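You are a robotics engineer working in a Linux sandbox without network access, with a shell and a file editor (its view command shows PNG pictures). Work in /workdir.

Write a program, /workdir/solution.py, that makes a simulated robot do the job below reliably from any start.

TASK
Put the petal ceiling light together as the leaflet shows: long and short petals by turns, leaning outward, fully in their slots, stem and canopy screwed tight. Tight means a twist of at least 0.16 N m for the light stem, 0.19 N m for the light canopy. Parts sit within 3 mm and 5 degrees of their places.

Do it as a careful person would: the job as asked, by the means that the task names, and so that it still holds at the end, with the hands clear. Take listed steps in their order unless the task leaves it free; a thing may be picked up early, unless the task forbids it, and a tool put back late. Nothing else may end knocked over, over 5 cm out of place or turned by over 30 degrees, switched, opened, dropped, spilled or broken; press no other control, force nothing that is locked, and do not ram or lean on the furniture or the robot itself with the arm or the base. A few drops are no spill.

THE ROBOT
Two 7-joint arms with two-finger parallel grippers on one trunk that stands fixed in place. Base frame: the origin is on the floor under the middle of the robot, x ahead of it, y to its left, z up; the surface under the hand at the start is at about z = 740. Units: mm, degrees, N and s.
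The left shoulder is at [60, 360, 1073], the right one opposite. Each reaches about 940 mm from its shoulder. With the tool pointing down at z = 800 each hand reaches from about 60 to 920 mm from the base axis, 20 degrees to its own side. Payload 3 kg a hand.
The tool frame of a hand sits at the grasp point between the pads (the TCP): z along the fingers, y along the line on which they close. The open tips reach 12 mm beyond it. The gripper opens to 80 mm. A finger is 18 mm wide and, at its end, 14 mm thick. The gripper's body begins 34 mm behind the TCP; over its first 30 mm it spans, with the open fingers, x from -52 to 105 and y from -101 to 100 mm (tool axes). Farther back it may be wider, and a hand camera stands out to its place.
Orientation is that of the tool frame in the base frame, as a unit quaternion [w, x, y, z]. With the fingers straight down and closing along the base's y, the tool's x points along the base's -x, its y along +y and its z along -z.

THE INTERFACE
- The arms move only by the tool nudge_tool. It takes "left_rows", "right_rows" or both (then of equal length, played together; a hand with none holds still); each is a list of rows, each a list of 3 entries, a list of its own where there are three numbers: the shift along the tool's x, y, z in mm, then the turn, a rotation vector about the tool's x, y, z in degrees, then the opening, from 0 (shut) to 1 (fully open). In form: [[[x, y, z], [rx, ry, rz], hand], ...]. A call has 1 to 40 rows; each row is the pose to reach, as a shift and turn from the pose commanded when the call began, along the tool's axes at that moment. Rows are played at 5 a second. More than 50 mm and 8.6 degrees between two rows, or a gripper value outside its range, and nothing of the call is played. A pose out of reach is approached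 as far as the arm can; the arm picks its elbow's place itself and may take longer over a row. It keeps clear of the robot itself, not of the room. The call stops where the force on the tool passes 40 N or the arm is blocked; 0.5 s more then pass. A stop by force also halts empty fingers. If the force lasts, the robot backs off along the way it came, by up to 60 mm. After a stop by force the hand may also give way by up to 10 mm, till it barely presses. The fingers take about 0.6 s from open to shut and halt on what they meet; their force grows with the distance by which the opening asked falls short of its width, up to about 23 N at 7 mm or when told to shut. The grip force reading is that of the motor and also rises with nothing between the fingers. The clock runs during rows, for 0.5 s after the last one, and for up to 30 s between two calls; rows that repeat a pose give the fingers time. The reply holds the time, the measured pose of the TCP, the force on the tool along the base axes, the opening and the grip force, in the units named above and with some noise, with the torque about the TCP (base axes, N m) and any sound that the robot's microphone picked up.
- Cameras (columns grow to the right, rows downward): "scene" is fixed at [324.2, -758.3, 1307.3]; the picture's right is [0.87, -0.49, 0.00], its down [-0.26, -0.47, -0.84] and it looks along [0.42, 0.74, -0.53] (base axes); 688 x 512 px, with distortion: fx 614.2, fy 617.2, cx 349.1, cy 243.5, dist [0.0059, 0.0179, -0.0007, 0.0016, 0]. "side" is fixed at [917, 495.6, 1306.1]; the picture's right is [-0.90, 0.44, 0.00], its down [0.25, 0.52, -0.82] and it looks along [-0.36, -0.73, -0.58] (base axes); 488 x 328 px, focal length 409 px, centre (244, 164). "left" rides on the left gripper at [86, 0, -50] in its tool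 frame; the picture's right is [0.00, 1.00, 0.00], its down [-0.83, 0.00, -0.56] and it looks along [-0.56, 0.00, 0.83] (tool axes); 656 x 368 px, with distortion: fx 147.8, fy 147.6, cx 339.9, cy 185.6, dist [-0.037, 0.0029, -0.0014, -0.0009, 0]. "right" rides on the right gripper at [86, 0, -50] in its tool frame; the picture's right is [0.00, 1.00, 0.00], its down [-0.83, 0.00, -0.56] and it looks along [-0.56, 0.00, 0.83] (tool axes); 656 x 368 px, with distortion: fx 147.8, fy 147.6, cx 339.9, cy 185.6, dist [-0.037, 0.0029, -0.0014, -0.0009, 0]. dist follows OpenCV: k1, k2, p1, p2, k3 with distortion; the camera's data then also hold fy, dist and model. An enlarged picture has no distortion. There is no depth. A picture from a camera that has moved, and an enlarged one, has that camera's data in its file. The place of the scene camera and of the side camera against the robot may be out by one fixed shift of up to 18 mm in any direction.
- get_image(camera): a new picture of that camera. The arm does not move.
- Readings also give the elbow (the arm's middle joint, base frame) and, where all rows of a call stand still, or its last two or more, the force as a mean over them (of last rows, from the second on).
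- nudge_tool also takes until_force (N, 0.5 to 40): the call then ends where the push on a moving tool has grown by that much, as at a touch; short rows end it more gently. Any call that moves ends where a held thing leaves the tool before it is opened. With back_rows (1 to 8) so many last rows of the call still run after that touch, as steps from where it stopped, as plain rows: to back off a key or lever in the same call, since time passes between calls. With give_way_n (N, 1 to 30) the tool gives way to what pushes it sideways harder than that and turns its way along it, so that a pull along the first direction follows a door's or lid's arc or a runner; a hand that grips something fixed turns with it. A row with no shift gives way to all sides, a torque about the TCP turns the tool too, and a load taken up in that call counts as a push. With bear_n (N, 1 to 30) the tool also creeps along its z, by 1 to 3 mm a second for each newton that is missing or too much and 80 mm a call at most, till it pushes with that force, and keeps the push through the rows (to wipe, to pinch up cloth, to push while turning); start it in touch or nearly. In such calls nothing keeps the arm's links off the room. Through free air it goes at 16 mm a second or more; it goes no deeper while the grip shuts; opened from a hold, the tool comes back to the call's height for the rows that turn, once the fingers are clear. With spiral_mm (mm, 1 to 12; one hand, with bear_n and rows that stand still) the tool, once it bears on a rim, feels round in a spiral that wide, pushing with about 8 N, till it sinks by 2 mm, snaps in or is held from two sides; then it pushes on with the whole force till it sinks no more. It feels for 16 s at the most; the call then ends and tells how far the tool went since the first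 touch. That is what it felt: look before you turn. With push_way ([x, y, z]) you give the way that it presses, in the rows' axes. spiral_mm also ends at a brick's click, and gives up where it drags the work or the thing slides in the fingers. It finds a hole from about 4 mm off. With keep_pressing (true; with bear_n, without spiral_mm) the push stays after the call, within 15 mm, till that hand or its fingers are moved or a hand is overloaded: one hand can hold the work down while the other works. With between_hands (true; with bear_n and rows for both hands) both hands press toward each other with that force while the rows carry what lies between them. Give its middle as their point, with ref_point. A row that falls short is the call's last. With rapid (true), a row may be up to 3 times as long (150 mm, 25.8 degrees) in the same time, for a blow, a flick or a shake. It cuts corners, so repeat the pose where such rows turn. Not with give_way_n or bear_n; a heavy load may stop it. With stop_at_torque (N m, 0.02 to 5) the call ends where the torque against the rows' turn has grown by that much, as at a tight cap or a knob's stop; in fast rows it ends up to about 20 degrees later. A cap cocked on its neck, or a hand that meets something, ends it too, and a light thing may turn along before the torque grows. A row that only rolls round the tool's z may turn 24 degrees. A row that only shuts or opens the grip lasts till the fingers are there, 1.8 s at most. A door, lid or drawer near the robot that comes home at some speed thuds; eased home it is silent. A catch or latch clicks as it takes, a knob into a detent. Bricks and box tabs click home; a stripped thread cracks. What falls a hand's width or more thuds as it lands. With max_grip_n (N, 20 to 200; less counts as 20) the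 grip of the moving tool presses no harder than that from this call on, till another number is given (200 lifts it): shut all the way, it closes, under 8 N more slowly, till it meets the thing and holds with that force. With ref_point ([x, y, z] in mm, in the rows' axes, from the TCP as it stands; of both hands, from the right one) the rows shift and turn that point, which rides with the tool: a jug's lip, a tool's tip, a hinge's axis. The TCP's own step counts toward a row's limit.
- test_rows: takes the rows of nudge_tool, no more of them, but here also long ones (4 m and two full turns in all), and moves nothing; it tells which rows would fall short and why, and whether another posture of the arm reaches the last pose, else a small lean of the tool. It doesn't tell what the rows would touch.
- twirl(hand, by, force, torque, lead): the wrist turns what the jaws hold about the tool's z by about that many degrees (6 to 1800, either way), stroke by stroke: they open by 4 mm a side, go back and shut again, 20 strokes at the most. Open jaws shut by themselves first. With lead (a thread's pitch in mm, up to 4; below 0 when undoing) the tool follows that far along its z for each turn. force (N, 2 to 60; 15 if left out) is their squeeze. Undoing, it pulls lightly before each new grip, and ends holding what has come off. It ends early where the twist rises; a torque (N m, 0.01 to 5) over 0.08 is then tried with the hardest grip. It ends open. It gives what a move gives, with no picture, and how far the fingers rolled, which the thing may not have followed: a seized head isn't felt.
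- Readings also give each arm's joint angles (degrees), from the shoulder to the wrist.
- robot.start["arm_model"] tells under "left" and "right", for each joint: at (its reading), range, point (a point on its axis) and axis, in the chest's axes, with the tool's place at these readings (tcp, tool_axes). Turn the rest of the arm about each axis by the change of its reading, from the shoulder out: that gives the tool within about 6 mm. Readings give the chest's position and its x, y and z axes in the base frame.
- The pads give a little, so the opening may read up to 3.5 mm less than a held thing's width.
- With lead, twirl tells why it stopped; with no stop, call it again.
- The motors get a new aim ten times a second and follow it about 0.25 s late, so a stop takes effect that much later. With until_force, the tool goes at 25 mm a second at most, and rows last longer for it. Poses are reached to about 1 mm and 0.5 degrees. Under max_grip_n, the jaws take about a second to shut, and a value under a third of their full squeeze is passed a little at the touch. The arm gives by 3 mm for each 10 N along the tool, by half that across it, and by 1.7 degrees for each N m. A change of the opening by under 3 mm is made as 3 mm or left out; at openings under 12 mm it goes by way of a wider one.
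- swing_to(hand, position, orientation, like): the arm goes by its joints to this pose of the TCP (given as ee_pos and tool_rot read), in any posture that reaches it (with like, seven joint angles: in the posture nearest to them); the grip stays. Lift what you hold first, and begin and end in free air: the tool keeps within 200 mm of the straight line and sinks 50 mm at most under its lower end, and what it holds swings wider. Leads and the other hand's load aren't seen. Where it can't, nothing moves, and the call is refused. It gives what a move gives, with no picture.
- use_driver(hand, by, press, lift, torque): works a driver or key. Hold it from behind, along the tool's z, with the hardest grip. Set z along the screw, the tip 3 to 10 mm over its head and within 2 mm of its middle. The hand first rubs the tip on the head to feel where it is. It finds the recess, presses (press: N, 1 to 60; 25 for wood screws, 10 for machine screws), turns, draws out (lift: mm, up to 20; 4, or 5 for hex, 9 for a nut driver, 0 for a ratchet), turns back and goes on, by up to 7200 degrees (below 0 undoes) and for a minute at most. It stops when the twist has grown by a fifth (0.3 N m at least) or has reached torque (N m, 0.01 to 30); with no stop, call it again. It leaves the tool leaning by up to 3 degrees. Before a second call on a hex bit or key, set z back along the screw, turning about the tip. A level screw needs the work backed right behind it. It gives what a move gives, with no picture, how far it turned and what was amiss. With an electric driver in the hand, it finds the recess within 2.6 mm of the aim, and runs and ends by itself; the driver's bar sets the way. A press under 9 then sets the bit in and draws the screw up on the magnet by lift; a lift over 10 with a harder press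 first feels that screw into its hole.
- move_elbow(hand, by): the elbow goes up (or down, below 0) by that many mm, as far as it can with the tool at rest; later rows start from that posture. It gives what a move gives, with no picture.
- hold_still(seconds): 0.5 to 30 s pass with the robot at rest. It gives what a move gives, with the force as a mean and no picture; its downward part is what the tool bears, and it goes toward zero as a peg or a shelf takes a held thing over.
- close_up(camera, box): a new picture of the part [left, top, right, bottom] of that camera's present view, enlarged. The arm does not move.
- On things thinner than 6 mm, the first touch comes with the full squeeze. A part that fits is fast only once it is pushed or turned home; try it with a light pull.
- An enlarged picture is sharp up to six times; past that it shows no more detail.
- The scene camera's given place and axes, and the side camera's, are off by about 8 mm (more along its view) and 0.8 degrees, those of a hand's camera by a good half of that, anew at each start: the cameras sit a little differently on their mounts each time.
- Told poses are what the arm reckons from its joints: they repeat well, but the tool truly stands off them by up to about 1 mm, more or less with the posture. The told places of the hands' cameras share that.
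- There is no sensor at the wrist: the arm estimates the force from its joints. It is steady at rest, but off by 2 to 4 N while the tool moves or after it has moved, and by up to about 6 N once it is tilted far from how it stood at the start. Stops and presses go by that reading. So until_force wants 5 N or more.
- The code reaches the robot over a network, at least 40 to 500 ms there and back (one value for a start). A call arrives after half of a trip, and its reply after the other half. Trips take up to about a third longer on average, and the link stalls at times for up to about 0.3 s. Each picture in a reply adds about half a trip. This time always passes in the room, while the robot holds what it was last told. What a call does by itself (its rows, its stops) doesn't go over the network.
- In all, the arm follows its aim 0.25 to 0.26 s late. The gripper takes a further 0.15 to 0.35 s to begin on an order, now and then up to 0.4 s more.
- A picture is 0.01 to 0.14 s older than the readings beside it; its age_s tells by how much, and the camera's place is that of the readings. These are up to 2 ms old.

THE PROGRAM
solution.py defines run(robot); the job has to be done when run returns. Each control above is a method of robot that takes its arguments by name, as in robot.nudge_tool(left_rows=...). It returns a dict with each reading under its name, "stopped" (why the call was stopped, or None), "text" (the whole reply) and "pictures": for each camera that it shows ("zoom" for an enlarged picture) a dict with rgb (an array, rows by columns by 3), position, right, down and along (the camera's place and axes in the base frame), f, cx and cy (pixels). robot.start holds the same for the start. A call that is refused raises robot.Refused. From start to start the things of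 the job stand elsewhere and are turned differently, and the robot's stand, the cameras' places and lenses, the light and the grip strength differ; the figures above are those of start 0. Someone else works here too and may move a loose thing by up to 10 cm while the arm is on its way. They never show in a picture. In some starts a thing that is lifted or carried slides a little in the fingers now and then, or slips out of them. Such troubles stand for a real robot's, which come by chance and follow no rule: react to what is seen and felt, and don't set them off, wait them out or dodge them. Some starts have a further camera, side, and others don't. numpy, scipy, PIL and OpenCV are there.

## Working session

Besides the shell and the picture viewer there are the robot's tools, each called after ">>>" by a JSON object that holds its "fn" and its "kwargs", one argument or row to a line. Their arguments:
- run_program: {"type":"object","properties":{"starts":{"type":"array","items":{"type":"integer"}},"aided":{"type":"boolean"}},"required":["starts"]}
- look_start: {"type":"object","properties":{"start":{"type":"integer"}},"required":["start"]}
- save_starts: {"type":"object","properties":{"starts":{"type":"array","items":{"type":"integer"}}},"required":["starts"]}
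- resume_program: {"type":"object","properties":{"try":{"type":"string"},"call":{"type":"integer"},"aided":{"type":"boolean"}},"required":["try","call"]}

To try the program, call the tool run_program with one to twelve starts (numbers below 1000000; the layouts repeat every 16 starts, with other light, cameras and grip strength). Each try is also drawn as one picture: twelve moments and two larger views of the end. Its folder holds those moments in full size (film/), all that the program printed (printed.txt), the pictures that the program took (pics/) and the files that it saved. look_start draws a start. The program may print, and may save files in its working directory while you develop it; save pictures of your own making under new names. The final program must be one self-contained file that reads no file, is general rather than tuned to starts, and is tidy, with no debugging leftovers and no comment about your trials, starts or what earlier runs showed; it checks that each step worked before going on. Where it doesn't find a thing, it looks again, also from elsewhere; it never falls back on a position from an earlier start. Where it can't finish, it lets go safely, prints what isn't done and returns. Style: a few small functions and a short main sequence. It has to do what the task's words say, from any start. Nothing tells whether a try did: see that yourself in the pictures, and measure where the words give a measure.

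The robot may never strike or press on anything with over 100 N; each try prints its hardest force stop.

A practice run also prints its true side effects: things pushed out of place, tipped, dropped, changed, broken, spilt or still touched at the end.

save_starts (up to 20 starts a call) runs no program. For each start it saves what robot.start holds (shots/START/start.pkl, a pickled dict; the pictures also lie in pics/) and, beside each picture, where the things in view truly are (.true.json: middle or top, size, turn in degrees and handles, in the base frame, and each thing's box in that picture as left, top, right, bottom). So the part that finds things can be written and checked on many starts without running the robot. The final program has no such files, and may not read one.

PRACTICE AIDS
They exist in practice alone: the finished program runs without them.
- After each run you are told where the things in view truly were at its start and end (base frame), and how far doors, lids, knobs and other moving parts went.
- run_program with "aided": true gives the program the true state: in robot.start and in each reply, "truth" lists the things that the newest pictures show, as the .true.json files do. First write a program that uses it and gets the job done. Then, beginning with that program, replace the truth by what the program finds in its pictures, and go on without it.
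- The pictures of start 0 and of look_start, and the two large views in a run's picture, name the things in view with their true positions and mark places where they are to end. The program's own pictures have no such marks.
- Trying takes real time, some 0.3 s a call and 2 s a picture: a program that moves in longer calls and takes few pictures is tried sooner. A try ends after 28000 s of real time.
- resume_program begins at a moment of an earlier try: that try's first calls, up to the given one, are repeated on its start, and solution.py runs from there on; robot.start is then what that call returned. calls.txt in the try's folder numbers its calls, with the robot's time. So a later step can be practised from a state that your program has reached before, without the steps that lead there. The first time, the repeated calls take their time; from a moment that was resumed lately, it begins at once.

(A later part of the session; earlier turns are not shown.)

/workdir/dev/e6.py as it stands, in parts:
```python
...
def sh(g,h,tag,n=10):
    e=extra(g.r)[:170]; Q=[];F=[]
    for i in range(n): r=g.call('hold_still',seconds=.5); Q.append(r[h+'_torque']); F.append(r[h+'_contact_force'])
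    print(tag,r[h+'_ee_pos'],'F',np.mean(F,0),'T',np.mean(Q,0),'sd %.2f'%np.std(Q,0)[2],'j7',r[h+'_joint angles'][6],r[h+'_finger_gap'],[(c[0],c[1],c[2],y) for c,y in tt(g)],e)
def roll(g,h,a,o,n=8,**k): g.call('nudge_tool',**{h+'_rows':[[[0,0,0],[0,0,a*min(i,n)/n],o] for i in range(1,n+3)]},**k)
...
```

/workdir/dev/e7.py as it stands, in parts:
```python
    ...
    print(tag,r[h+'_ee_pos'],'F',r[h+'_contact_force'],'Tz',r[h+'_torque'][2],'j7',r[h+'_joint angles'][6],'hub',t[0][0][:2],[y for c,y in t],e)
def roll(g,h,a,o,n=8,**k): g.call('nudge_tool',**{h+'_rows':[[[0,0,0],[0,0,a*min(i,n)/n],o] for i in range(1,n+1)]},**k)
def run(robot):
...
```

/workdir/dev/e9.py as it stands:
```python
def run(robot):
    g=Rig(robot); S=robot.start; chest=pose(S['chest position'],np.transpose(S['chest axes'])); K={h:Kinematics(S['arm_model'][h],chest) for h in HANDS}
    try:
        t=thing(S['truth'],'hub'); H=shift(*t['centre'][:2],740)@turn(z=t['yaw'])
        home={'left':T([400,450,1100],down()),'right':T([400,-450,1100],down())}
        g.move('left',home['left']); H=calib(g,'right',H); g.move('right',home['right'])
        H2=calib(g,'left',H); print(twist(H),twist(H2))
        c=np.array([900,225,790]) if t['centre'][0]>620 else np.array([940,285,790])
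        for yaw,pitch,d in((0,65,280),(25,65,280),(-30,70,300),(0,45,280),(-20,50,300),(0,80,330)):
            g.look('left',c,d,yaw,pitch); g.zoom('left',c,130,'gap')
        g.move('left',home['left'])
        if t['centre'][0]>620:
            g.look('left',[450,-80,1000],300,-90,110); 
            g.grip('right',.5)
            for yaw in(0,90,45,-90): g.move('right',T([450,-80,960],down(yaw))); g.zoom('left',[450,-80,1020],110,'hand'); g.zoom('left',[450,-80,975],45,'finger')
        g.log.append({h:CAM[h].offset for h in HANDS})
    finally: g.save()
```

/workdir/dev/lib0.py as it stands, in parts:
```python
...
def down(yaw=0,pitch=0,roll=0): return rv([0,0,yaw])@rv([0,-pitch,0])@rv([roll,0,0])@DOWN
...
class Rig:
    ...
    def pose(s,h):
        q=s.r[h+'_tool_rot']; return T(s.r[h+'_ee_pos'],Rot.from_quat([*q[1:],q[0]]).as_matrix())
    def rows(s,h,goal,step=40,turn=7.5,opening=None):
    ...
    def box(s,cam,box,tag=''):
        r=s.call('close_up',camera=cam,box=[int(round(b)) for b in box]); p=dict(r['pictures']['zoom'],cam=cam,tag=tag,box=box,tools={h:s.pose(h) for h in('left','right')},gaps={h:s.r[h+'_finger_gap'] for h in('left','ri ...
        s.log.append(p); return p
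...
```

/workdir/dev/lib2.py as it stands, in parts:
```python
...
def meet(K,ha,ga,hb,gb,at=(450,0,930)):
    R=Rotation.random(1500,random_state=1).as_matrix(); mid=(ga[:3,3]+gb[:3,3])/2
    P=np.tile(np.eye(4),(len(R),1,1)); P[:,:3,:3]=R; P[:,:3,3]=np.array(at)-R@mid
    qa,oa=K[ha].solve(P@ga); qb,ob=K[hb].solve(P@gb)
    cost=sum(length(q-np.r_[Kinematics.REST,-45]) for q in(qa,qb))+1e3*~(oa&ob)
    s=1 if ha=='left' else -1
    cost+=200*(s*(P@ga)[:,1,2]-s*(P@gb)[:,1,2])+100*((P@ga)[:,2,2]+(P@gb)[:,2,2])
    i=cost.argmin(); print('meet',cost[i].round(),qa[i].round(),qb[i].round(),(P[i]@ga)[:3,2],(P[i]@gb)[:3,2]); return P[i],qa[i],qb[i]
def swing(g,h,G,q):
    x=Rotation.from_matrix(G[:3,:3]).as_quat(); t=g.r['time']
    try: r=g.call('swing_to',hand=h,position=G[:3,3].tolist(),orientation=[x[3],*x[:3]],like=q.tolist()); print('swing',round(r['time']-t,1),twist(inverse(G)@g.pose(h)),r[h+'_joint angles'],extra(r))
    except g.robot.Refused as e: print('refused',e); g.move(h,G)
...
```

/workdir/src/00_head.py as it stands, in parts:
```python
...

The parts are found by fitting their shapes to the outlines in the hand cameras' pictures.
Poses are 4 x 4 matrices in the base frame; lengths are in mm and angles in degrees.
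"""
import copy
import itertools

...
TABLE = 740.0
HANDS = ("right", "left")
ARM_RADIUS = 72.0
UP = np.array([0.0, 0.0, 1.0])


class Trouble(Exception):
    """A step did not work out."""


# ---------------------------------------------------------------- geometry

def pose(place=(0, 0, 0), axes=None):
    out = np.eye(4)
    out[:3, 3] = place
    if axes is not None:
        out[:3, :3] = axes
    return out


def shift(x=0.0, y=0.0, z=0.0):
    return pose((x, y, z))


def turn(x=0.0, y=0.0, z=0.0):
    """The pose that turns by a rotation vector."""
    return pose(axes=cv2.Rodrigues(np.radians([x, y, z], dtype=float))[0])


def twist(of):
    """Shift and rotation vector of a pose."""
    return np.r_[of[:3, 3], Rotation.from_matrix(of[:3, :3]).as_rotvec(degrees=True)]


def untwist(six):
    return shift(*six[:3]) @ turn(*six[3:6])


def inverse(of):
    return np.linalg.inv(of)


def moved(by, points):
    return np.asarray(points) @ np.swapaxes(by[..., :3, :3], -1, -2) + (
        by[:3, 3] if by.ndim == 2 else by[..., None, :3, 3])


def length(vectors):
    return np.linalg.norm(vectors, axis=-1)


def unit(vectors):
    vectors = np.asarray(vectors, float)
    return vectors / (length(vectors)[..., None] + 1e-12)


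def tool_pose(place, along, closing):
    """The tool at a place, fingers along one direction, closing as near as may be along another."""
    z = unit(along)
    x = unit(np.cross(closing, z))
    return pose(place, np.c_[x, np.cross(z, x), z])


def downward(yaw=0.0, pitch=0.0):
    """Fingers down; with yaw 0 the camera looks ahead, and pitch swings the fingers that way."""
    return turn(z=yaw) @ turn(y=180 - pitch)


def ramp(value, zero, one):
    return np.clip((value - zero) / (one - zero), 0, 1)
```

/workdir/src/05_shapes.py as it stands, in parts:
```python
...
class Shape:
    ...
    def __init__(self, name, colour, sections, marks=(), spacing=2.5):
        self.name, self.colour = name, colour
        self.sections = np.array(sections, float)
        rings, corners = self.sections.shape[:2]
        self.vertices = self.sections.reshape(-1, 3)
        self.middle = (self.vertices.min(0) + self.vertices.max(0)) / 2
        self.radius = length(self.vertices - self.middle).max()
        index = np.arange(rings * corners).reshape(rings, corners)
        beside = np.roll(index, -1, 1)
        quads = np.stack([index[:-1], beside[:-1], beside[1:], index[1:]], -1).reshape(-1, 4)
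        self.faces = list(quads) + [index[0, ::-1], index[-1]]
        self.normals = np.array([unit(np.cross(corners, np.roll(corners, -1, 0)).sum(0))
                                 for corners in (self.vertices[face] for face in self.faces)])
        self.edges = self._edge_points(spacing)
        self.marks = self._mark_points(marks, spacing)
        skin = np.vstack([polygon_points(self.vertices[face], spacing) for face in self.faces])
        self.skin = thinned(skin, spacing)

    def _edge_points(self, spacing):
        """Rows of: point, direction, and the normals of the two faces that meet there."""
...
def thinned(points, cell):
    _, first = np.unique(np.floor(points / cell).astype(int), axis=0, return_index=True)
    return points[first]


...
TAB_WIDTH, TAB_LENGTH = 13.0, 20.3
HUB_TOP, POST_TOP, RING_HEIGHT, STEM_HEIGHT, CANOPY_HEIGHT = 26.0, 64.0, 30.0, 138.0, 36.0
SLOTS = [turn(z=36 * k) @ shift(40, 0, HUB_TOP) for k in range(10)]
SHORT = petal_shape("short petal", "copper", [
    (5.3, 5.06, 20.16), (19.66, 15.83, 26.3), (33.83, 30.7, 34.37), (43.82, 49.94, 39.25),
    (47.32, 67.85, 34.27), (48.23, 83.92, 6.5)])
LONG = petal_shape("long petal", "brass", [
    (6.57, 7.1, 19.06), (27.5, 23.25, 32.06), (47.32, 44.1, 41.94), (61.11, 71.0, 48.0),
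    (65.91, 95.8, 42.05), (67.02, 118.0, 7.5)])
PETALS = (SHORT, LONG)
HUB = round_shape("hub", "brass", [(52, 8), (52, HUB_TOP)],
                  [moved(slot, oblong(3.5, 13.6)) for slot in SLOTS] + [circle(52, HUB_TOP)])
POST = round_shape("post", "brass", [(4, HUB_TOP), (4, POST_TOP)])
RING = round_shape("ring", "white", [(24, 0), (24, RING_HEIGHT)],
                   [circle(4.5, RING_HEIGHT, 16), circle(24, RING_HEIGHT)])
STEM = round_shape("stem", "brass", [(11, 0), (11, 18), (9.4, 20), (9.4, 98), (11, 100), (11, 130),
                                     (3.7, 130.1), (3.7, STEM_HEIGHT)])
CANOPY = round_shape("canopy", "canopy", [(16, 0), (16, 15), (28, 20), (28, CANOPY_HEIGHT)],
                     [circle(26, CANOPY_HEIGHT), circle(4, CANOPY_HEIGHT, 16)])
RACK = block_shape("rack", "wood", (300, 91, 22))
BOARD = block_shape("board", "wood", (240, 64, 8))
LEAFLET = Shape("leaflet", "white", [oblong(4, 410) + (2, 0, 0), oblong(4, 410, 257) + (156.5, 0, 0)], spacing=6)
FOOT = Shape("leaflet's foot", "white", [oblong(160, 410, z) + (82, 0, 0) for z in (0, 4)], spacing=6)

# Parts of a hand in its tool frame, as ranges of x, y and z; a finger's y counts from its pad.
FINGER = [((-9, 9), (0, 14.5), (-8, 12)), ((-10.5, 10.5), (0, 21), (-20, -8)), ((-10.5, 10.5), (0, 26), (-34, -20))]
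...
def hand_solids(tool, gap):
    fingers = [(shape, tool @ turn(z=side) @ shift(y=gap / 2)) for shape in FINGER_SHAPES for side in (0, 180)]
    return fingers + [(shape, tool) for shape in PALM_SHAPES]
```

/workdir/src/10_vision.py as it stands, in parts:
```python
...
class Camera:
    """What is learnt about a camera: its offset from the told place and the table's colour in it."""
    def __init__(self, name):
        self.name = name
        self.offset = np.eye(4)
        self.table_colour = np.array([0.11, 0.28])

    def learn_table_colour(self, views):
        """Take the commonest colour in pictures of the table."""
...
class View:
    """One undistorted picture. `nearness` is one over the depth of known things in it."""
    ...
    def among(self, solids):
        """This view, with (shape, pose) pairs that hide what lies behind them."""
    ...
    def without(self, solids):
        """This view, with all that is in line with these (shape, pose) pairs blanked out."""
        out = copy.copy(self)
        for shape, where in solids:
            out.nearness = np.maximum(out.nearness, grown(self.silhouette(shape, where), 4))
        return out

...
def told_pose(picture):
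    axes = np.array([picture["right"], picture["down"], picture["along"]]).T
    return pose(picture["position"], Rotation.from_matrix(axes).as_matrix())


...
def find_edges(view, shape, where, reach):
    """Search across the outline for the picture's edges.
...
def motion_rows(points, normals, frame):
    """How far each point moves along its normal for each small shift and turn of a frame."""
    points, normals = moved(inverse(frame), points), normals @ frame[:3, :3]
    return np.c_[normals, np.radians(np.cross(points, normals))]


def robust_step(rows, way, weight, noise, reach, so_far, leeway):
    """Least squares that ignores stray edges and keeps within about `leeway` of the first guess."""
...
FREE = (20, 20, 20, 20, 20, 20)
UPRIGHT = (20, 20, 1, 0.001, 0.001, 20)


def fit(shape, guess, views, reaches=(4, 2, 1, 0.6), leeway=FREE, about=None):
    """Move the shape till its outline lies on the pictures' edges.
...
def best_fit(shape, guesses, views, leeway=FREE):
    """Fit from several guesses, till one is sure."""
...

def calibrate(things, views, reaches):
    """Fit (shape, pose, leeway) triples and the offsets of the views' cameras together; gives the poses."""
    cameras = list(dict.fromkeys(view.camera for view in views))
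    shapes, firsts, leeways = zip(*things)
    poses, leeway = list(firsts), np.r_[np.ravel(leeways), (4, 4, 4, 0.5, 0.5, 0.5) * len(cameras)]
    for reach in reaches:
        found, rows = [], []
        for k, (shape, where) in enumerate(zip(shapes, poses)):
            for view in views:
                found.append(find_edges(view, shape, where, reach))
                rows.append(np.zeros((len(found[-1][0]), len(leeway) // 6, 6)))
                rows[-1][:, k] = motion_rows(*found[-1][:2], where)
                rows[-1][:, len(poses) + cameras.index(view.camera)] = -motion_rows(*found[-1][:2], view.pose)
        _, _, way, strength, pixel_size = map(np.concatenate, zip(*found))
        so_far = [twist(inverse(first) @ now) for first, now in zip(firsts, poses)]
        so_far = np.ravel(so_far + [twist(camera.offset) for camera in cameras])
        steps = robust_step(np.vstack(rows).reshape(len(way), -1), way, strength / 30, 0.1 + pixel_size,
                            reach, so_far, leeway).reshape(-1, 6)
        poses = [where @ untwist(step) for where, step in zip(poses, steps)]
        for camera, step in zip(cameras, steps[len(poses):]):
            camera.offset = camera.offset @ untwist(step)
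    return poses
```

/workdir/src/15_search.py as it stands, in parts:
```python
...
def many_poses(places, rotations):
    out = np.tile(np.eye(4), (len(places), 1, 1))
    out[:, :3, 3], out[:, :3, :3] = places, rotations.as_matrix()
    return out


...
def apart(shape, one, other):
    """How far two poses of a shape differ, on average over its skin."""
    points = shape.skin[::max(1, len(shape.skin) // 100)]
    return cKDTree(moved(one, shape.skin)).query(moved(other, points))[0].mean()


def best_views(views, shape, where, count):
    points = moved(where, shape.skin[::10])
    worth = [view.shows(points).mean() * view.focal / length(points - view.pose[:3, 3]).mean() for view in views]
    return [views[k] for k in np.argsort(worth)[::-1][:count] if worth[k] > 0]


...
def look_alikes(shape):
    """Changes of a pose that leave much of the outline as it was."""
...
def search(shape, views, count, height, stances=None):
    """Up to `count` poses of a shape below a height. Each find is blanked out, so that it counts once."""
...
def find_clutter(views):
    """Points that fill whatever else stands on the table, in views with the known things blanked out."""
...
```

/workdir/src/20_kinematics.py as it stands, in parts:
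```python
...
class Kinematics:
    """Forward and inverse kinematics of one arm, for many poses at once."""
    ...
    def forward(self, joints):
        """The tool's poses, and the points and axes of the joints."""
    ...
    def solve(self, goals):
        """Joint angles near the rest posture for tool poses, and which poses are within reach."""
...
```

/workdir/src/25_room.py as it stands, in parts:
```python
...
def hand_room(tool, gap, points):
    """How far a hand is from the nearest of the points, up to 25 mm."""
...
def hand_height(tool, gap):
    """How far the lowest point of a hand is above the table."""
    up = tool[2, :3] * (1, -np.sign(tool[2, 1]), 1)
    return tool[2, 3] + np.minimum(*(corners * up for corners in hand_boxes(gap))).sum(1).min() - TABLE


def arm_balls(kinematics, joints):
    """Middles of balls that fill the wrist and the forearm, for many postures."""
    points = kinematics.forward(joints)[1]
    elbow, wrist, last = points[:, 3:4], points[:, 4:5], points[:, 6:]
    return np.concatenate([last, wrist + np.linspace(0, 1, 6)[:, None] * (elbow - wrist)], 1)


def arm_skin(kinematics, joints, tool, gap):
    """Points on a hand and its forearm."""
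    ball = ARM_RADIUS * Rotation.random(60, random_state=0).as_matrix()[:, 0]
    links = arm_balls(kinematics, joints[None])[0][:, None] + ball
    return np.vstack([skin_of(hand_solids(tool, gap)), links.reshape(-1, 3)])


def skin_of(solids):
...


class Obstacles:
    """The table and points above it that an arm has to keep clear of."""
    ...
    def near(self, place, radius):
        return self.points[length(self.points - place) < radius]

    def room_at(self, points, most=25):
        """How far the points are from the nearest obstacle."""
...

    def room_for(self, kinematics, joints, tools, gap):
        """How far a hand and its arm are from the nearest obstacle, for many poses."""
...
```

```bash
cd /workdir && cat > src/30_arm.py <<'EOF'
# ---------------------------------------------------------------- the arms

class Arm:
    """One arm with its camera. `grip` is the pose of the held thing in the tool frame."""

    def __init__(self, cell, name):
        start = cell.readings
        self.cell, self.name, self.side = cell, name, 1 if name == "left" else -1
        chest = pose(start["chest position"], np.transpose(start["chest axes"]))
        self.kinematics = Kinematics(start["arm_model"][name], chest)
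        self.camera, self.lens = Camera(name), start["pictures"][name]
        self.mount = inverse(self.tool) @ told_pose(self.lens)
        self.opening, self.held, self.grip = 80.0, None, None

    @property
    def tool(self):
        w, x, y, z = self.cell.readings[self.name + "_tool_rot"]
        return pose(self.cell.readings[self.name + "_ee_pos"], Rotation.from_quat([x, y, z, w]).as_matrix())

    @property
    def joints(self):
        return np.array(self.cell.readings[self.name + "_joint angles"])

    @property
    def gap(self):
        return self.cell.readings[self.name + "_finger_gap"]

    @property
    def other(self):
        return next(arm for arm in self.cell.arms if arm is not self)

    def play(self, steps, **options):
        """Play rows of shifts and turns; gives why they were stopped, if they were."""
        rows = [[list(map(float, step[:3])), list(map(float, step[3:])), self.opening / 80] for step in steps]
        return self.cell.call("nudge_tool", **{self.name + "_rows": rows}, **options)["stopped"]

    def set_opening(self, opening):
        self.opening = min(float(opening), 80.0)
        self.play(np.zeros((2, 6)))

    def follow(self, tools):
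        for first in range(0, len(tools), 20):
            stopped = self.play([twist(inverse(self.tool) @ tool) for tool in tools[first:first + 20]])
            if stopped:
                raise Trouble(f"the {self.name} arm was stopped: {stopped}")

    def move(self, goal, step=15.0, within=1.5):
        """Go straight to a pose."""
        for _ in range(3):
            way = twist(inverse(self.tool) @ goal)
            if max(length(way[:3]), length(way[3:])) < within:
                return
            self.follow([self.tool @ untwist(part) for part in parts_of(way, step)])
        if length(self.tool[:3, 3] - goal[:3, 3]) > 4:
            raise Trouble(f"the {self.name} arm falls short")

    def touch(self, goal, force=6.0, step=2.0):
        """Go slowly towards a pose till something is met; gives the way that is left."""
        self.play(parts_of(twist(inverse(self.tool) @ goal), step), until_force=force)
        return length(self.tool[:3, 3] - goal[:3, 3])

    def back_off(self, distance):
        self.move(self.tool @ shift(z=-distance))

    def raised(self, tool, height):
        """A pose brought up to a height, and a little nearer to the shoulder."""
        rise = height - tool[2, 3]
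        inwards = unit((self.kinematics.points[0] - tool[:3, 3]) * (1, 1, 0))
        return shift(*rise * (UP + 0.3 * inwards * (length(tool[:2, 3]) > 550))) @ tool

    def way_through(self, stops):
        """Postures and poses, a row apart, that lead through the stops by even joint motion."""
        joints, reached = self.kinematics.solve(stops)
        if not reached.all():
            return None
        corners = np.vstack([self.joints, joints])
        joints = np.vstack([np.linspace(a, b, 400) for a, b in zip(corners, corners[1:])])
        tools = self.kinematics.forward(joints)[0]
        changes = np.diff(tools, axis=0)
        turns = np.degrees(np.linalg.norm(changes[:, :3, :3], axis=(1, 2)) / 2 ** 0.5)
        rows = np.cumsum(np.maximum(length(changes[:, :3, 3]) / 22, turns / 5.5))
        chosen = np.searchsorted(rows, np.linspace(0, rows[-1], int(rows[-1]) + 2))
        return joints[chosen], np.concatenate([tools[chosen[:-1]], [stops[-1]]])

    def travel(self, goal):
        """Go to a pose by a clear way, over the things if need be."""
        obstacles = self.cell.obstacles(self, but=self.held)
        for height in (0, 860, 930, 1000, 1070, 1140):
            way = self.way_through([self.raised(end, height) for end in (self.tool, goal) if end[2, 3] < height] + [goal])
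            if way:
                room = obstacles.room_for(self.kinematics, *way, self.gap)
                if self.held:
                    room = np.minimum(room, obstacles.room_at(moved(way[1] @ self.grip, self.held.shape.probe)))
                if room.min() >= min(16, room[0], room[-1]) - 1 and room[-1] > 3:
                    self.follow(way[1][1:])
                    return self.move(goal, within=3)
        raise Trouble(f"the {self.name} arm has no clear way")

    def park(self):
        rest = shift(310, 570 * self.side, 1090) @ downward()
        if length(self.tool[:3, 3] - rest[:3, 3]) > 10:
            self.travel(rest)

    def picture(self, box):
        reply = self.cell.call("close_up", camera=self.name, box=[int(edge) for edge in box])
        own = hand_solids(self.tool, self.gap)[:2 * len(FINGER) + 1]
        return View(self.camera, reply["pictures"]["zoom"]).among(own + hand_solids(self.other.tool, self.other.gap))

    def picture_of(self, thing, margin=12.0):
        """An enlarged picture of a thing with a margin of so many mm."""
        points = moved(thing.pose, thing.shape.probe)[:, None] + margin * np.r_[np.eye(3), -np.eye(3)]
        seen = moved(inverse(self.tool @ self.mount @ self.camera.offset), points.reshape(-1, 3))
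        slopes = np.clip(seen[:, :2] / np.maximum(seen[:, 2:], 10), -1.3, 1.3)
        pixels = slopes * (1 + self.lens["dist"][0] * (slopes ** 2).sum(1, keepdims=True)) * self.lens["f"]
        pixels += (self.lens["cx"], self.lens["cy"])
        size = np.array(self.lens["rgb"].shape[1::-1])
        middle, half = (pixels.min(0) + pixels.max(0)) / 2, np.maximum(np.ptp(pixels, axis=0) / 2, 35)
        return self.picture([*np.clip(middle - half, 0, size - 40), *np.clip(middle + half, 40, size)])

    def strain(self, tools):
        """How awkward poses are for this arm, endless where out of reach, and the postures for them."""
        joints, reached = self.kinematics.solve(tools)
        spare = np.minimum(joints - self.kinematics.low, self.kinematics.high - joints)
        strain = ramp(spare, 25, 0).sum(1) + (length(joints[:, :6] - Kinematics.REST) / 130) ** 2
        return np.where(reached, strain, np.inf), joints


def parts_of(way, step):
    """A shift and turn in growing parts, no more than a step apart."""
    count = int(max(length(way[:3]) / step, length(way[3:]) / 5)) + 1
    return np.outer(np.linspace(0, 1, min(count, 40) + 1)[1:], way)


# ---------------------------------------------------------------- what is on the table

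class Thing:
    """A thing with its pose; `seat` is its place on the hub once it has been seen to sit there."""

    def __init__(self, shape, where):
        self.shape, self.pose, self.seat = shape, where, None

    def solids(self):
        return [(shape, self.pose) for shape in [self.shape] + {HUB: [POST], LEAFLET: [FOOT]}.get(self.shape, [])]


class Cell:
    """The robot, its latest readings and what is known of the table."""

    def __init__(self, robot):
        self.robot, self.readings = robot, dict(robot.start)
        self.things, self.clutter = [], np.zeros((0, 3))
        self.arms = [Arm(self, name) for name in HANDS]

    def call(self, control, **arguments):
        try:
            reply = getattr(self.robot, control)(**arguments)
        except self.robot.Refused as refusal:
            raise Trouble(f"{control} was refused: {refusal}") from refusal
        self.readings.update(reply)
        for arm in self.arms:
            if arm.held:
                arm.held.pose = arm.tool @ arm.grip
        return reply

    def of(self, shape):
        return [thing for thing in self.things if thing.shape is shape]

    def mounted(self, shape=None):
        return [thing for thing in self.things if thing.seat is not None and shape in (None, thing.shape)]

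    @property
    def hub(self):
        if not self.of(HUB):
            raise Trouble("the hub is not to be seen")
        return self.of(HUB)[0]

    def put(self, thing, where):
        """Note a thing's new pose; what sits on the hub goes along with it."""
        change = where @ inverse(thing.pose)
        for each in [thing] + (self.mounted() if thing.shape is HUB else []):
            each.pose = change @ each.pose

    def solids(self, but=None):
        return [solid for thing in self.things for solid in thing.solids() if thing is not but or solid[0] is POST]

    def obstacles(self, arm, but=None):
        other = arm.other
        points = skin_of(self.solids(but)), self.clutter, arm_skin(other.kinematics, other.joints, other.tool, other.gap)
        return Obstacles(np.vstack(points))

    def refit(self, thing, views, changes=(np.eye(4),), leeway=FREE):
        """A thing's pose and its support in views, starting from changes of its known pose."""
        views = [view.among(self.solids(but=thing)) for view in views]
        return best_fit(thing.shape, [thing.pose @ change for change in changes], views, leeway)


EOF
cat > src/35_looking.py <<'EOF'
# ---------------------------------------------------------------- looking

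def spins(step, up_to=360):
    return [turn(z=angle) for angle in range(0, up_to, step)]


STANDING = [shift(z=height) for height in (0, 8, 22)]
# Shape, how many there are, the height up to which it is searched for, and how it may stand.
SOUGHT = [(HUB, 1, 40, spins(6, 36)), (RACK, 2, 35, spins(6, 180)), (BOARD, 1, 20, spins(6, 180)),
          (LEAFLET, 2, 25, [shift(-15)]), (RING, 1, 70, STANDING), (STEM, 1, 160, STANDING),
          (CANOPY, 1, 70, STANDING), (SHORT, 5, 135, None), (LONG, 5, 170, None)]


def survey(cell):
    """Pictures of the whole table from both hands, each time from somewhat other places."""
    views, offset = [], np.array([(0, 0, 0), (30, 70, 10), (-20, -70, 20)][cell.surveys % 3])
    cell.surveys += 1
    for arm, lanes in zip(cell.arms, ((-480, -300, -120), (380, 210, 40))):
        arm.other.park()
        stations, own = [(330, 1100, -20, 170), (500, 1100, -15, 170), (650, 1075, 0, 145)], []
        for y in lanes:
            for x, z, pitch, row in stations:
                arm.travel(shift(*offset + (x, y, z)) @ downward(0, pitch) @ shift(*-arm.mount[:3, 3]))
                own.append(arm.picture([170, row - 97, 510, row + 97]))
            stations.reverse()
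        arm.camera.learn_table_colour(own)
        views += own
    return views


def learn_camera(cell, arm, survey_views):
    """Find how the camera sits on its mount, by turning the hand over the hub."""
    hub, views, yaws = cell.hub, [], [90, 0, -90, -180]
    x, y = hub.pose[:2, 3] - arm.kinematics.points[0, :2]
    arm.other.park()
    for height in (250, 145):
        for yaw in yaws:
            tool = shift(*hub.pose[:2, 3], TABLE + height) @ downward(np.degrees(np.arctan2(y, x)) + arm.side * yaw)
            arm.travel(shift(*-unit([x, y, 0]) * max(0, np.hypot(x, y) - 750)) @ tool)
            views.append(arm.picture_of(hub, 18))
        yaws.reverse()
    views += best_views([view for view in survey_views if view.camera is arm.camera], HUB, hub.pose, 4)
    where = calibrate(arm.camera, hub.pose, views, (12, 12, 9, 7, 5, 4, 3, 2))
    where, _ = best_fit(HUB, [where @ change for change in look_alikes(HUB)], views[3:6], UPRIGHT)
    where = calibrate(arm.camera, where, views, (2, 1, 0.6, 0.6))
    if fit(HUB, where, views[:8], (1,), UPRIGHT)[1] < 0.6:
        arm.camera.offset = np.eye(4)
        raise Trouble("the hub is not where it was seen")
    cell.put(hub, where)
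    arm.camera.learnt = True


def find_hub(cell, views):
    """Search each camera's views apart, as the cameras may not agree yet."""
    _, _, height, stances = SOUGHT[0]
    for arm in cell.arms:
        own = [view for view in views if view.camera is arm.camera]
        for where in search(HUB, own, 1, height, stances):
            yield fit(HUB, where, best_views(own, HUB, where, 6), (2,), UPRIGHT)[1], where


def still_there(cell, thing, views):
    views = best_views(views, thing.shape, thing.pose, 6)
    where, support = cell.refit(thing, views, leeway=FREE if thing.shape in PARTS else UPRIGHT)
    if thing.seat is None and thing.shape is not HUB:
        thing.pose = where
    return support > 0.45 or (thing.seat is not None and thing.shape not in PETALS)


def take_stock(cell):
    """Look over the whole table; forget what is no longer where it was, and search for what is missing."""
    views = survey(cell)
    if not all(arm.camera.learnt for arm in cell.arms):
        cell.things = [Thing(HUB, where) for _, where in sorted(find_hub(cell, views), key=lambda pair: pair[0])[-1:]]
        for arm in reversed(cell.arms):
            learn_camera(cell, arm, views)
    cell.things = [thing for thing in cell.things if still_there(cell, thing, views)]
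    if not cell.of(HUB):
        cell.things = [thing for thing in cell.things if thing.seat is None]
    for shape, count, height, stances in SOUGHT:
        for ways in [stances] + [None] * (shape in (RING, STEM, CANOPY)):
            if len(cell.of(shape)) < count:
                alike = [solid for solid in cell.solids() if look_the_same(solid[0], shape)]
                open_views = [view.among(cell.solids()).without(alike) for view in views]
                found = search(shape, open_views, count - len(cell.of(shape)), height, ways)
                cell.things += [Thing(shape, where) for where in found]
    cell.clutter = find_clutter([view.without(cell.solids()) for view in views])


def look_the_same(one, other):
    colours = {one.colour, other.colour}
    return len(colours) == 1 or colours in ({"canopy", "brass"}, {"canopy", "white"})


def views_of(cell, arm, thing, count=2):
    """Pictures of a thing from well different sides."""
    middle, sights, views = moved(thing.pose, thing.shape.middle), [], []
    back = shift(z=-90 - 0.8 * thing.shape.radius)
    tools = np.array([shift(*middle + (0, 0, rise)) @ downward(yaw, pitch) @ back
                      for yaw in range(0, 360, 15) for pitch in (-20, 0, 15, 30) for rise in (0, 60)])
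    strain, joints = arm.strain(tools)
    room = cell.obstacles(arm).room_for(arm.kinematics, joints, tools, arm.gap)
    eyes = (tools @ arm.mount)[:, :3, 3]
    lines = middle + np.linspace(0.15, 0.8, 12)[:, None] * (eyes - middle)[:, None]
    blocked = ramp(cell.obstacles(arm, but=thing).room_at(lines), 20, 5)
    cost = np.where(room > 15, strain + 2 * blocked + length(eyes - middle) / 100, np.inf)
    for _ in range(count):
        alike = sum(5 * ramp(unit(eyes - middle) @ sight, 0.7, 1) for sight in sights)
        best = np.argmin(cost + alike + length(joints - arm.joints) / 150)
        if np.isinf(cost[best]):
            raise Trouble(f"the {thing.shape.name} cannot be looked at")
        arm.travel(tools[best])
        sights.append(unit(eyes[best] - middle))
        views.append(arm.picture_of(thing, 15))
    return views


def locate(cell, thing, views):
    """Bring a thing's pose up to date; it is forgotten if the views don't show it."""
    changes = look_alikes(thing.shape) if thing.shape is not HUB else [np.eye(4)]
    where, support = cell.refit(thing, views, changes, FREE if thing.shape is not HUB else LEVEL)
    if support < 0.5:
        if thing.shape is not HUB:
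            cell.things.remove(thing)
        raise Lost(f"the {thing.shape.name} is not where it was")
    cell.put(thing, where)


def look_at_held(cell, arm, viewer=None):
    """Find how the thing sits in the hand, also when it has slid or turned there."""
    thing, viewer = arm.held, viewer or arm
    slides = [np.eye(4)] + [untwist(sign * np.array(slide)) for slide in SLIDES for sign in (1, -1)]
    changes = [inverse(arm.grip) @ slide @ arm.grip for slide in slides]
    for margin in (10, 45):
        where, support = cell.refit(thing, [viewer.picture_of(thing, margin)], changes)
        if support > (0.7 if margin == 10 else 0.45):
            thing.pose, arm.grip = where, inverse(arm.tool) @ where
            return
    raise Lost(f"the {thing.shape.name} is not seen in the {arm.name} hand")


SLIDES = [(0, 0, 0, 0, 9, 0), (0, 0, 0, 12, 0, 0), (0, 0, 7, 0, 0, 0), (0, 0, 0, 0, 0, 15), (0, 0, 0, 0, 20, 0),
          (0, 0, 0, 26, 0, 0), (0, 0, 0, 0, 32, 0), (0, 0, 0, 0, 45, 0)]


EOF
cat > src/40_grasps.py <<'EOF'
# ---------------------------------------------------------------- grasps and seats

Grasp = collections.namedtuple("Grasp", "tool width opening cost final")
Grasp.__doc__ = "A tool pose in a part's frame; `final` grasps are those with which the part can be mounted."


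def grasps_about(shape, frame, width, cost, depths, leans=((0, 0),), extras=(12,), angles=range(0, 360, 15), final=False):
    """Grasps that close along the y of a frame, coming from the given angles round it.

    A lean is a roll and a yaw by which the fingers stand askew to the faces that they meet.
    """
    for angle, flip, depth in itertools.product(angles, (0, 180), depths):
        square = frame @ turn(y=angle) @ turn(z=flip)
        if hand_room(square @ shift(z=-depth), width + 3, shape.skin) > 0:
            for (roll, yaw), extra in itertools.product(leans, extras):
                lowest = depth + abs(roll) * width / 115
                if lowest < 10.6:
                    odd = ramp(lowest, 5, 10) + abs(roll) / 25 + abs(yaw) / 12 + abs(extra - extras[0]) / 15
                    tool = square @ turn(x=roll) @ turn(z=yaw) @ shift(z=-depth)
                    yield Grasp(tool, width, width + extra, cost + odd + final * abs(angle) / 60, final)


def petal_grasps(shape):
    spine = np.c_[shape.spine[:, 0], np.zeros(len(shape.spine)), shape.spine[:, 1]]
    widest, tab = shape.spine[:, 2].argmax(), shift(z=-11.5)
    askew = list(itertools.product((0, -8, 8, -16, 16), (0, -12, 12, -24, 24)))
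    rolled = [(roll, 0) for roll in range(-30, 31, 15)]
    yield from grasps_about(shape, tab, TAB_WIDTH, 0, (2, 5, 7.5, 9.5), askew, (12, 8))
    yield from grasps_about(shape, shift(*spine[widest]), shape.spine[widest, 2], 0.3, (2, 5, 7.5), askew, (12, 7, 20))
    yield from grasps_about(shape, tab @ turn(z=90), 3, 0.3, (2, 5), rolled, (17,))
    for a, b in zip(spine[2:-1], spine[3:]):
        yield from grasps_about(shape, tool_pose((a + b) / 2, a - b, np.cross(a - b, (0, 1, 0))), 2, 0.3, (0, 6),
                                rolled, (18,), (60, 75, 90, 105, 120, 240, 255, 270, 285, 300))
    a, b = spine[-2:]
    tip = tool_pose(b + unit(a - b) * (length(a - b) - 8), a - b, np.cross(a - b, (0, 1, 0)))
    yield from grasps_about(shape, tip, 2, 0, (3,), extras=(20,), angles=range(-45, 46, 15), final=True)


def round_grasps(shape):
    width = 2 * shape.vertices[:, 0].max()
    heights = {RING: (22, 15, 8), STEM: (118, 60, 12), CANOPY: (28,)}[shape]
    for height in heights:
        frame = shift(z=height) @ turn(y=180)
        yield from grasps_about(shape, frame, width, 1, (1, 6), extras=(14, 8))
        if height == heights[0]:
            angles = (0,) if shape in SCREWED else range(-30, 31, 10)
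            yield from grasps_about(shape, frame, width, 0, (1,), extras=(14, 8), angles=angles, final=True)


@functools.cache
def grasps_of(shape):
    return sorted(petal_grasps(shape) if shape in PETALS else round_grasps(shape), key=lambda grasp: grasp.cost)


def free_seats(cell, shape):
    """The poses on the hub that a part may take next; short and long petals go by turns."""
    if shape not in PETALS:
        return [spin @ shift(z=SEAT_HEIGHT[shape]) for spin in spins(15)]
    seats = [slot @ shift(z=TAB_LENGTH - ENTRY[shape]) for slot in SLOTS]
    taken = {k: thing.shape for k, seat in enumerate(seats) for thing in cell.mounted() if np.allclose(thing.seat, seat)}
    return [seat for k, seat in enumerate(seats)
            if k not in taken and all(((k - j) % 2 == 0) == (other is shape) for j, other in taken.items())]


def seat_costs(cell, arm, thing, holds):
    """How hard it is to bring a part to each free seat, for each tool pose in the part's frame."""
    seats = cell.hub.pose @ np.array(free_seats(cell, thing.shape))
    tools = (seats @ np.array(holds)[:, None]).reshape(-1, 4, 4)
    strain, joints = arm.strain(tools)
    strain = np.maximum(strain, arm.strain(shift(z=ENTRY[thing.shape] + HOVER) @ tools)[0])
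    gap = 22 if thing.shape in PETALS else 2 * thing.shape.vertices[:, 0].max() + 12
    obstacles, reached = Obstacles(skin_of(cell.solids(but=thing))), np.isfinite(strain)
    if reached.any():
        room = obstacles.room_for(arm.kinematics, joints[reached], tools[reached], gap)
        strain[reached] += np.where(room > 2, ramp(room, 10, 2), np.inf)
    return strain.reshape(len(holds), len(seats))


def final_grasps(cell, arm, thing):
    """The grasps with which an arm could mount a part, with the cost of that added."""
    grasps = [grasp for grasp in grasps_of(thing.shape) if grasp.final]
    costs = seat_costs(cell, arm, thing, [grasp.tool for grasp in grasps]).min(1)
    return [grasp._replace(cost=grasp.cost + cost) for grasp, cost in zip(grasps, costs) if np.isfinite(cost)]


def best_grasp(cell, arm, thing):
    """The cheapest grasp, with its cost, by which an arm can take a thing from where it is."""
    detour = 4 if final_grasps(cell, arm.other, thing) or thing.shape not in PETALS else 8
    grasps = [grasp._replace(cost=grasp.cost + detour) for grasp in grasps_of(thing.shape) if not grasp.final]
    grasps += final_grasps(cell, arm, thing)
    if thing.shape not in PETALS:
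        grasps = [grasp._replace(tool=spin @ grasp.tool) for spin in spins(10) for grasp in grasps]
    tools = thing.pose @ np.array([grasp.tool for grasp in grasps])
    costs = np.array([grasp.cost for grasp in grasps]) + 5 * (1 + tools[:, 2, 2]) + doubts(thing, tools)
    order = [k for k in np.argsort(costs) if tools[k, 2, 2] < -0.35 and hand_height(tools[k], grasps[k].opening) > 0.8]
    obstacles, best = cell.obstacles(arm), (np.inf, None)
    points = obstacles.near(moved(thing.pose, thing.shape.middle), 380)
    for batch in (order[first:first + 150] for first in range(0, len(order), 150)):
        if costs[batch[0]] > best[0]:
            break
        strain, joints = arm.strain(tools[batch])
        strain = np.maximum(strain, arm.strain(tools[batch] @ shift(z=-APPROACH))[0])
        strain[obstacles.room_at(arm_balls(arm.kinematics, joints), ARM_RADIUS + 5) < ARM_RADIUS] = np.inf
        for k, cost in zip(batch, costs[batch] + strain):
            room = 25
            for back, spare in ((0, 0), (APPROACH / 4, 0), (APPROACH / 2, 0), (APPROACH, 3)):
                if cost + 2 * ramp(room, 5, 1) < best[0] and room > 1:
                    room = min(room, hand_room(tools[k] @ shift(z=-back), grasps[k].opening, points) - spare)
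            if cost + 2 * ramp(room, 5, 1) < best[0] and room > 1:
                best = cost + 2 * ramp(room, 5, 1), grasps[k]
    return best


def doubts(thing, tools):
    """An added cost for grasps like those that have been tried in vain."""
    return sum(3.0 * (length(tools[:, :3, 3] - tool[:3, 3]) < 15) for tool in thing.tried)


EOF
cat > src/45_handling.py <<'EOF'
# ---------------------------------------------------------------- handling the parts

def pick(cell, arm, thing, views):
    """Take a thing that the views have just shown, and lift it clear."""
    _, grasp = best_grasp(cell, arm, thing)
    if grasp is None:
        raise Trouble(f"no grasp is free on the {thing.shape.name}")
    arm.set_opening(grasp.opening)
    arm.travel(thing.pose @ grasp.tool @ shift(z=-APPROACH))
    last = [arm.picture_of(thing)]
    locate(cell, thing, views + last)
    if cell.refit(thing, last, leeway=FIXED)[1] < 0.3:
        raise Lost(f"the {thing.shape.name} has been moved")
    goal = thing.pose @ grasp.tool
    goal = shift(z=max(0, 0.8 - hand_height(goal, grasp.opening))) @ goal
    thing.tried.append(goal)
    arm.move(goal @ shift(z=-18), within=0.5)
    if arm.touch(goal) > 3 and arm.touch(goal) > 3:
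        arm.move(goal @ shift(z=-APPROACH))
        raise Lost(f"something is in the way of the {thing.shape.name}")
    close_on(arm, thing)
    lift(cell, arm)
    look_at_held(cell, arm)
    return grasp


def close_on(arm, thing):
    arm.set_opening(0)
    arm.held, arm.grip = thing, inverse(arm.tool) @ thing.pose


def let_go(arm, distance=50):
    arm.held = None
    arm.set_opening(max(arm.gap + 12, 22))
    arm.back_off(distance)


def lift(cell, arm):
    """Raise what is held: straight out of a slot or off a peg, then by the roomiest way."""
    arm.move(shift(z=24) @ arm.tool, step=3)
    obstacles = cell.obstacles(arm, but=arm.held)
    ways = [45 * UP] + [moved(spin @ turn(y=lean), 55 * UP) for lean in (30, 60, 90) for spin in spins(30)]

    def room(way):
        tools = np.array([shift(*part * way) @ arm.tool for part in (0.33, 0.66, 1)])
        strain, joints = arm.strain(tools)
        rooms = np.minimum(obstacles.room_for(arm.kinematics, joints, tools, arm.gap),
                           obstacles.room_at(moved(tools @ arm.grip, arm.held.shape.probe)))
        return min(rooms.min(), 8) + min(rooms[-1], 15) / 2 - 100 * np.isinf(strain[-1])

    arm.move(shift(*max(ways, key=room)) @ arm.tool, step=8)


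def meeting_pose(cell, giver, grasp):
    """Where to hold a part so that the other hand can take it with a grasp; None if there is no such pose."""
    taker, hold, turns = giver.other, inverse(giver.grip), Rotation.random(5000, random_state=0)
    poses = many_poses(np.zeros((5000, 3)), turns) @ shift(*-(hold[:3, 3] + grasp.tool[:3, 3]) / 2)
    giving, taking = (poses @ hold)[:, :3, 2], (poses @ grasp.tool)[:, :3, 2]
    slant = 3 * np.maximum(giving[:, 2], taking[:, 2]) + giver.side * (giving - taking)[:, 1]
    places = np.array(list(itertools.product((480, 560), range(-200, 201, 100), (900, 960, 1020))))
    order = np.argsort(slant)[:40]
    poses = np.concatenate([shift(*place) @ poses[order] for place in places])
    over_hub = ramp(length(places[:, :2] - cell.hub.pose[:2, 3]), 220, 80)
    costs = np.add.outer(over_hub + (places[:, 2] - 900) / 150, slant[order]).ravel()
    stages = [(giver, hold), (giver, hold @ shift(z=-50)), (taker, grasp.tool), (taker, grasp.tool @ shift(z=-100))]
    strains, postures = zip(*(arm.strain(poses @ tool) for arm, tool in stages))
    costs += np.maximum(*strains[:2]) + np.maximum(*strains[2:])
    obstacles = Obstacles(np.vstack([skin_of(cell.solids(but=giver.held)), cell.clutter]))
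    for k in np.argsort(costs)[:min(200, np.isfinite(costs).sum())]:
        rooms = [obstacles.room_for(arm.kinematics, joints[k:k + 1], poses[k:k + 1] @ tool, 60)[0]
                 for (arm, tool), joints in zip(stages, postures)]
        balls = [arm_balls(stages[n][0].kinematics, postures[n][k:k + 1])[0] for n in (0, 2)]
        if min(*rooms, obstacles.room_at(moved(poses[k], giver.held.shape.probe))) > 20 and \
                length(balls[0][:, None] - balls[1]).min() > 2 * ARM_RADIUS + 30:
            return poses[k]
    return None


def plan_hand_over(cell, giver):
    """A grasp for the other hand, a final one if that may be, and the part's pose for the meeting."""
    thing, hold = giver.held, inverse(giver.grip)
    points = [skin_of(hand_solids(hold @ shift(z=-back), max(giver.gap + 12, 22))) for back in (0, 40)]
    points = np.vstack(points + [thing.shape.skin])
    finals = sorted(final_grasps(cell, giver.other, thing), key=lambda grasp: grasp.cost)
    grasps = finals + [grasp for grasp in grasps_of(thing.shape)[:600] if not grasp.final]
    if thing.shape not in PETALS:
        grasps = [grasp._replace(tool=spin @ grasp.tool) for grasp in grasps for spin in spins(45)]
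    clear = (grasp for grasp in grasps if hold[:3, 2] @ grasp.tool[:3, 2] < 0.6 and
             all(hand_room(grasp.tool @ shift(z=-back), grasp.opening, points) > 3.5 for back in (0, 25, 50, 100)))
    for grasp in itertools.islice(clear, 12):
        where = meeting_pose(cell, giver, grasp)
        if where is not None:
            return grasp, where
    raise Trouble(f"the {thing.shape.name} cannot be passed to the other hand")


def hand_over(cell, giver):
    """Pass the part to the other hand; gives that hand and its grasp."""
    thing, taker = giver.held, giver.other
    grasp, where = plan_hand_over(cell, giver)
    giver.travel(where @ inverse(giver.grip))
    look_at_held(cell, giver)
    taker.set_opening(grasp.opening)
    taker.travel(thing.pose @ grasp.tool @ shift(z=-100))
    look_at_held(cell, giver, viewer=taker)
    taker.move(thing.pose @ grasp.tool @ shift(z=-35))
    look_at_held(cell, giver, viewer=taker)
    goal = thing.pose @ grasp.tool
    taker.move(goal @ shift(z=-20), within=0.5)
    taker.touch(goal, force=8)
    taker.move(goal, within=1)
    taker.set_opening(0)
    if taker.gap < max(0.5, grasp.width - 5):
        let_go(taker, 100)
        raise Trouble(f"the {taker.name} hand missed the {thing.shape.name}")
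    giver.held = None
    close_on(taker, thing)
    let_go(giver)
    giver.park()
    look_at_held(cell, taker)
    return taker, grasp


def set_down(cell, arm):
    """Put what is held on a free spot of the table, upright if it is round and the hand can do that."""
    thing, obstacles = arm.held, cell.obstacles(arm, but=arm.held)
    spots = np.array(list(itertools.product(range(400, 741, 20), range(-500, 401, 20), [TABLE])))
    free = Obstacles(obstacles.points[obstacles.points[:, 2] < 1000] * (1, 1, 0)).tree.query(spots * (1, 1, 0))[0]
    costs = 4 * ramp(free, 130, 30) + length(spots - (540, 150 * arm.side, TABLE)) / 200
    for stance in [np.eye(4)] * (thing.shape not in PETALS) + [pose(axes=thing.pose[:3, :3])]:
        stance = shift(*-moved(stance, thing.shape.middle)[:2], -moved(stance, thing.shape.vertices)[:, 2].min()) @ stance
        tools = np.array([shift(*spot) @ spin @ stance @ inverse(arm.grip)
                          for spot in spots[np.argsort(costs)[:30]] for spin in spins(30)])
        strain, joints = arm.strain(tools)
        room = obstacles.room_for(arm.kinematics, joints, tools, arm.gap + 12)
        strain += np.where(room > 1, np.repeat(np.sort(costs)[:30], 12), np.inf) + length(joints - arm.joints) / 300
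        if np.isfinite(strain.min()):
            goal = tools[strain.argmin()]
            arm.travel(shift(z=50) @ goal)
            arm.move(shift(z=8) @ goal, within=0.5)
            arm.touch(shift(z=-3) @ goal, force=5, step=1)
            return let_go(arm, APPROACH)
    raise Trouble(f"there is no place for the {thing.shape.name}")


def off_seat(cell, thing, seat):
    """The shift of a part's lower end from a seat, and the angle by which it is out."""
    end = shift(z=thing.shape.vertices[:, 2].min())
    error = inverse(cell.hub.pose @ seat @ end) @ thing.pose @ end
    angles = twist(error)[3:] if thing.shape in PETALS else np.degrees(np.arccos(min(error[2, 2], 1)))
    return error[:3, 3], np.linalg.norm(angles)


def line_up(cell, arm, seat):
    """Bring the held part just over a seat, going by pictures of both from the same spot."""
    thing = arm.held
    for height in (5, 3, 3, 3):
        locate(cell, cell.hub, [arm.picture_of(cell.hub, 8)])
        look_at_held(cell, arm)
        error, angle = off_seat(cell, thing, seat)
        if length(error[:2]) < 0.6 and angle < 1.2 and error[2] < ENTRY[thing.shape] + 8:
            break
        arm.move(cell.hub.pose @ seat @ shift(z=ENTRY[thing.shape] + height) @ inverse(arm.grip), step=8, within=0.4)


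def insert(cell, arm):
    """Bring the held part into the easiest free seat, or onto its thread; gives the seat."""
    thing, entry = arm.held, ENTRY[arm.held.shape]
    seat = free_seats(cell, thing.shape)[seat_costs(cell, arm, thing, [inverse(arm.grip)]).argmin()]

    def tool_at(height, aside=(0, 0)):
        return cell.hub.pose @ seat @ shift(*aside, height) @ inverse(arm.grip)

    arm.travel(tool_at(entry + HOVER))
    for aside in ((0, 0), (0, 0), (0.7, 0), (-0.7, 0), (0, 1), (0, -1)):
        line_up(cell, arm, seat)
        arm.move(tool_at(entry + 2, aside), within=0.25)
        for _ in range(2):
            arm.touch(tool_at(0 if thing.shape in SCREWED else -2, aside), step=1.5)
            if off_seat(cell, thing, seat)[0][2] < (entry if thing.shape in SCREWED else 0.5):
                return seat
        arm.move(shift(z=entry + 5 - off_seat(cell, thing, seat)[0][2]) @ arm.tool, step=3)
    arm.move(shift(z=HOVER) @ arm.tool)
    raise Trouble(f"the {thing.shape.name} does not go in")


def run_down(cell, arm):
    """Turn a part down its thread till the twist rises."""
    arm.held = None
    for _ in range(5):
        if cell.call("twirl", hand=arm.name, by=900, force=10, torque=0.07, lead=PITCH)["stopped"]:
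            break
    arm.opening = min(arm.gap + 4, 80)


def hub_follows(cell, arm, strokes, press=None):
    """Turn the gripped part on in short strokes; tells whether the hub came along."""
    locate(cell, cell.hub, [arm.picture_of(cell.hub)])
    before = cell.hub.pose
    for _ in range(strokes):
        arm.play(parts_of(np.array([0, 0, 0, 0, 0, 12.0]), 1), **({"bear_n": press} if press else {}))
        where, support = cell.refit(cell.hub, [arm.picture_of(cell.hub)], leeway=LEVEL)
        cell.put(cell.hub, where)
        if abs(twist(inverse(before) @ where)[5]) > 2.5:
            return True
    return False


def grip_on_axis(cell, arm, thing):
    """Take hold of a part that stands on its thread, with the wrist wound back."""
    grasp = next(grasp for grasp in grasps_of(thing.shape) if grasp.final)
    middle = shift(*cell.hub.pose[:2, 3], moved(thing.pose, grasp.tool[:3, 3])[2])
    tools = np.array([middle @ downward(yaw) for yaw in range(0, 360, 10)])
    goal = tools[np.argmin(arm.strain(tools)[0] + arm.strain(tools @ turn(z=150))[0] + arm.strain(tools @ turn(z=75))[0])]
    arm.set_opening(grasp.opening)
    arm.travel(goal @ shift(z=-APPROACH))
    arm.move(goal, within=0.3)
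    arm.set_opening(0)


def tighten(cell, arm, thing):
    """Turn the part on while pressing the hub down.

    Pressed like this the hub only turns along, or the fingers only slip, at well over the twist asked for.
    """
    grip_on_axis(cell, arm, thing)
    if thing.shape is STEM:
        tight = hub_follows(cell, arm, 7)
        hub_follows(cell, arm, 5, PRESS)
    else:
        tight = hub_follows(cell, arm, 12, PRESS)
    let_go(arm, APPROACH)
    return tight


EOF
cat > src/50_main.py <<'EOF'
# ---------------------------------------------------------------- the job

def choose(cell, shape):
    """The loose part of a shape that is easiest to take, and the arm for it."""
    loose = [thing for thing in cell.of(shape) if thing.seat is None]
    if not loose:
        raise Lost(f"no loose {shape.name} is to be seen")
    for thing in loose:
        if seat_under(cell, thing, 12) is not None:
            above = shift(z=150) @ cell.hub.pose @ downward()
            return thing, min(cell.arms, key=lambda arm: arm.strain(above)[0][0])
    cost, thing, arm = min(((best_grasp(cell, arm, thing)[0], thing, arm) for thing in loose for arm in cell.arms),
                           key=lambda option: option[0])
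    if np.isinf(cost):
        raise Lost(f"no grasp is free on a {shape.name}")
    return thing, arm


def seat_under(cell, thing, up_to):
    """The free seat that a part is in, give or take a height; None if there is none."""
    for seat in free_seats(cell, thing.shape):
        error, angle = off_seat(cell, thing, seat)
        if length(error[:2]) < 2.5 and -3 < error[2] < up_to and angle < 5:
            return seat
    return None


def examine(cell, arm, thing):
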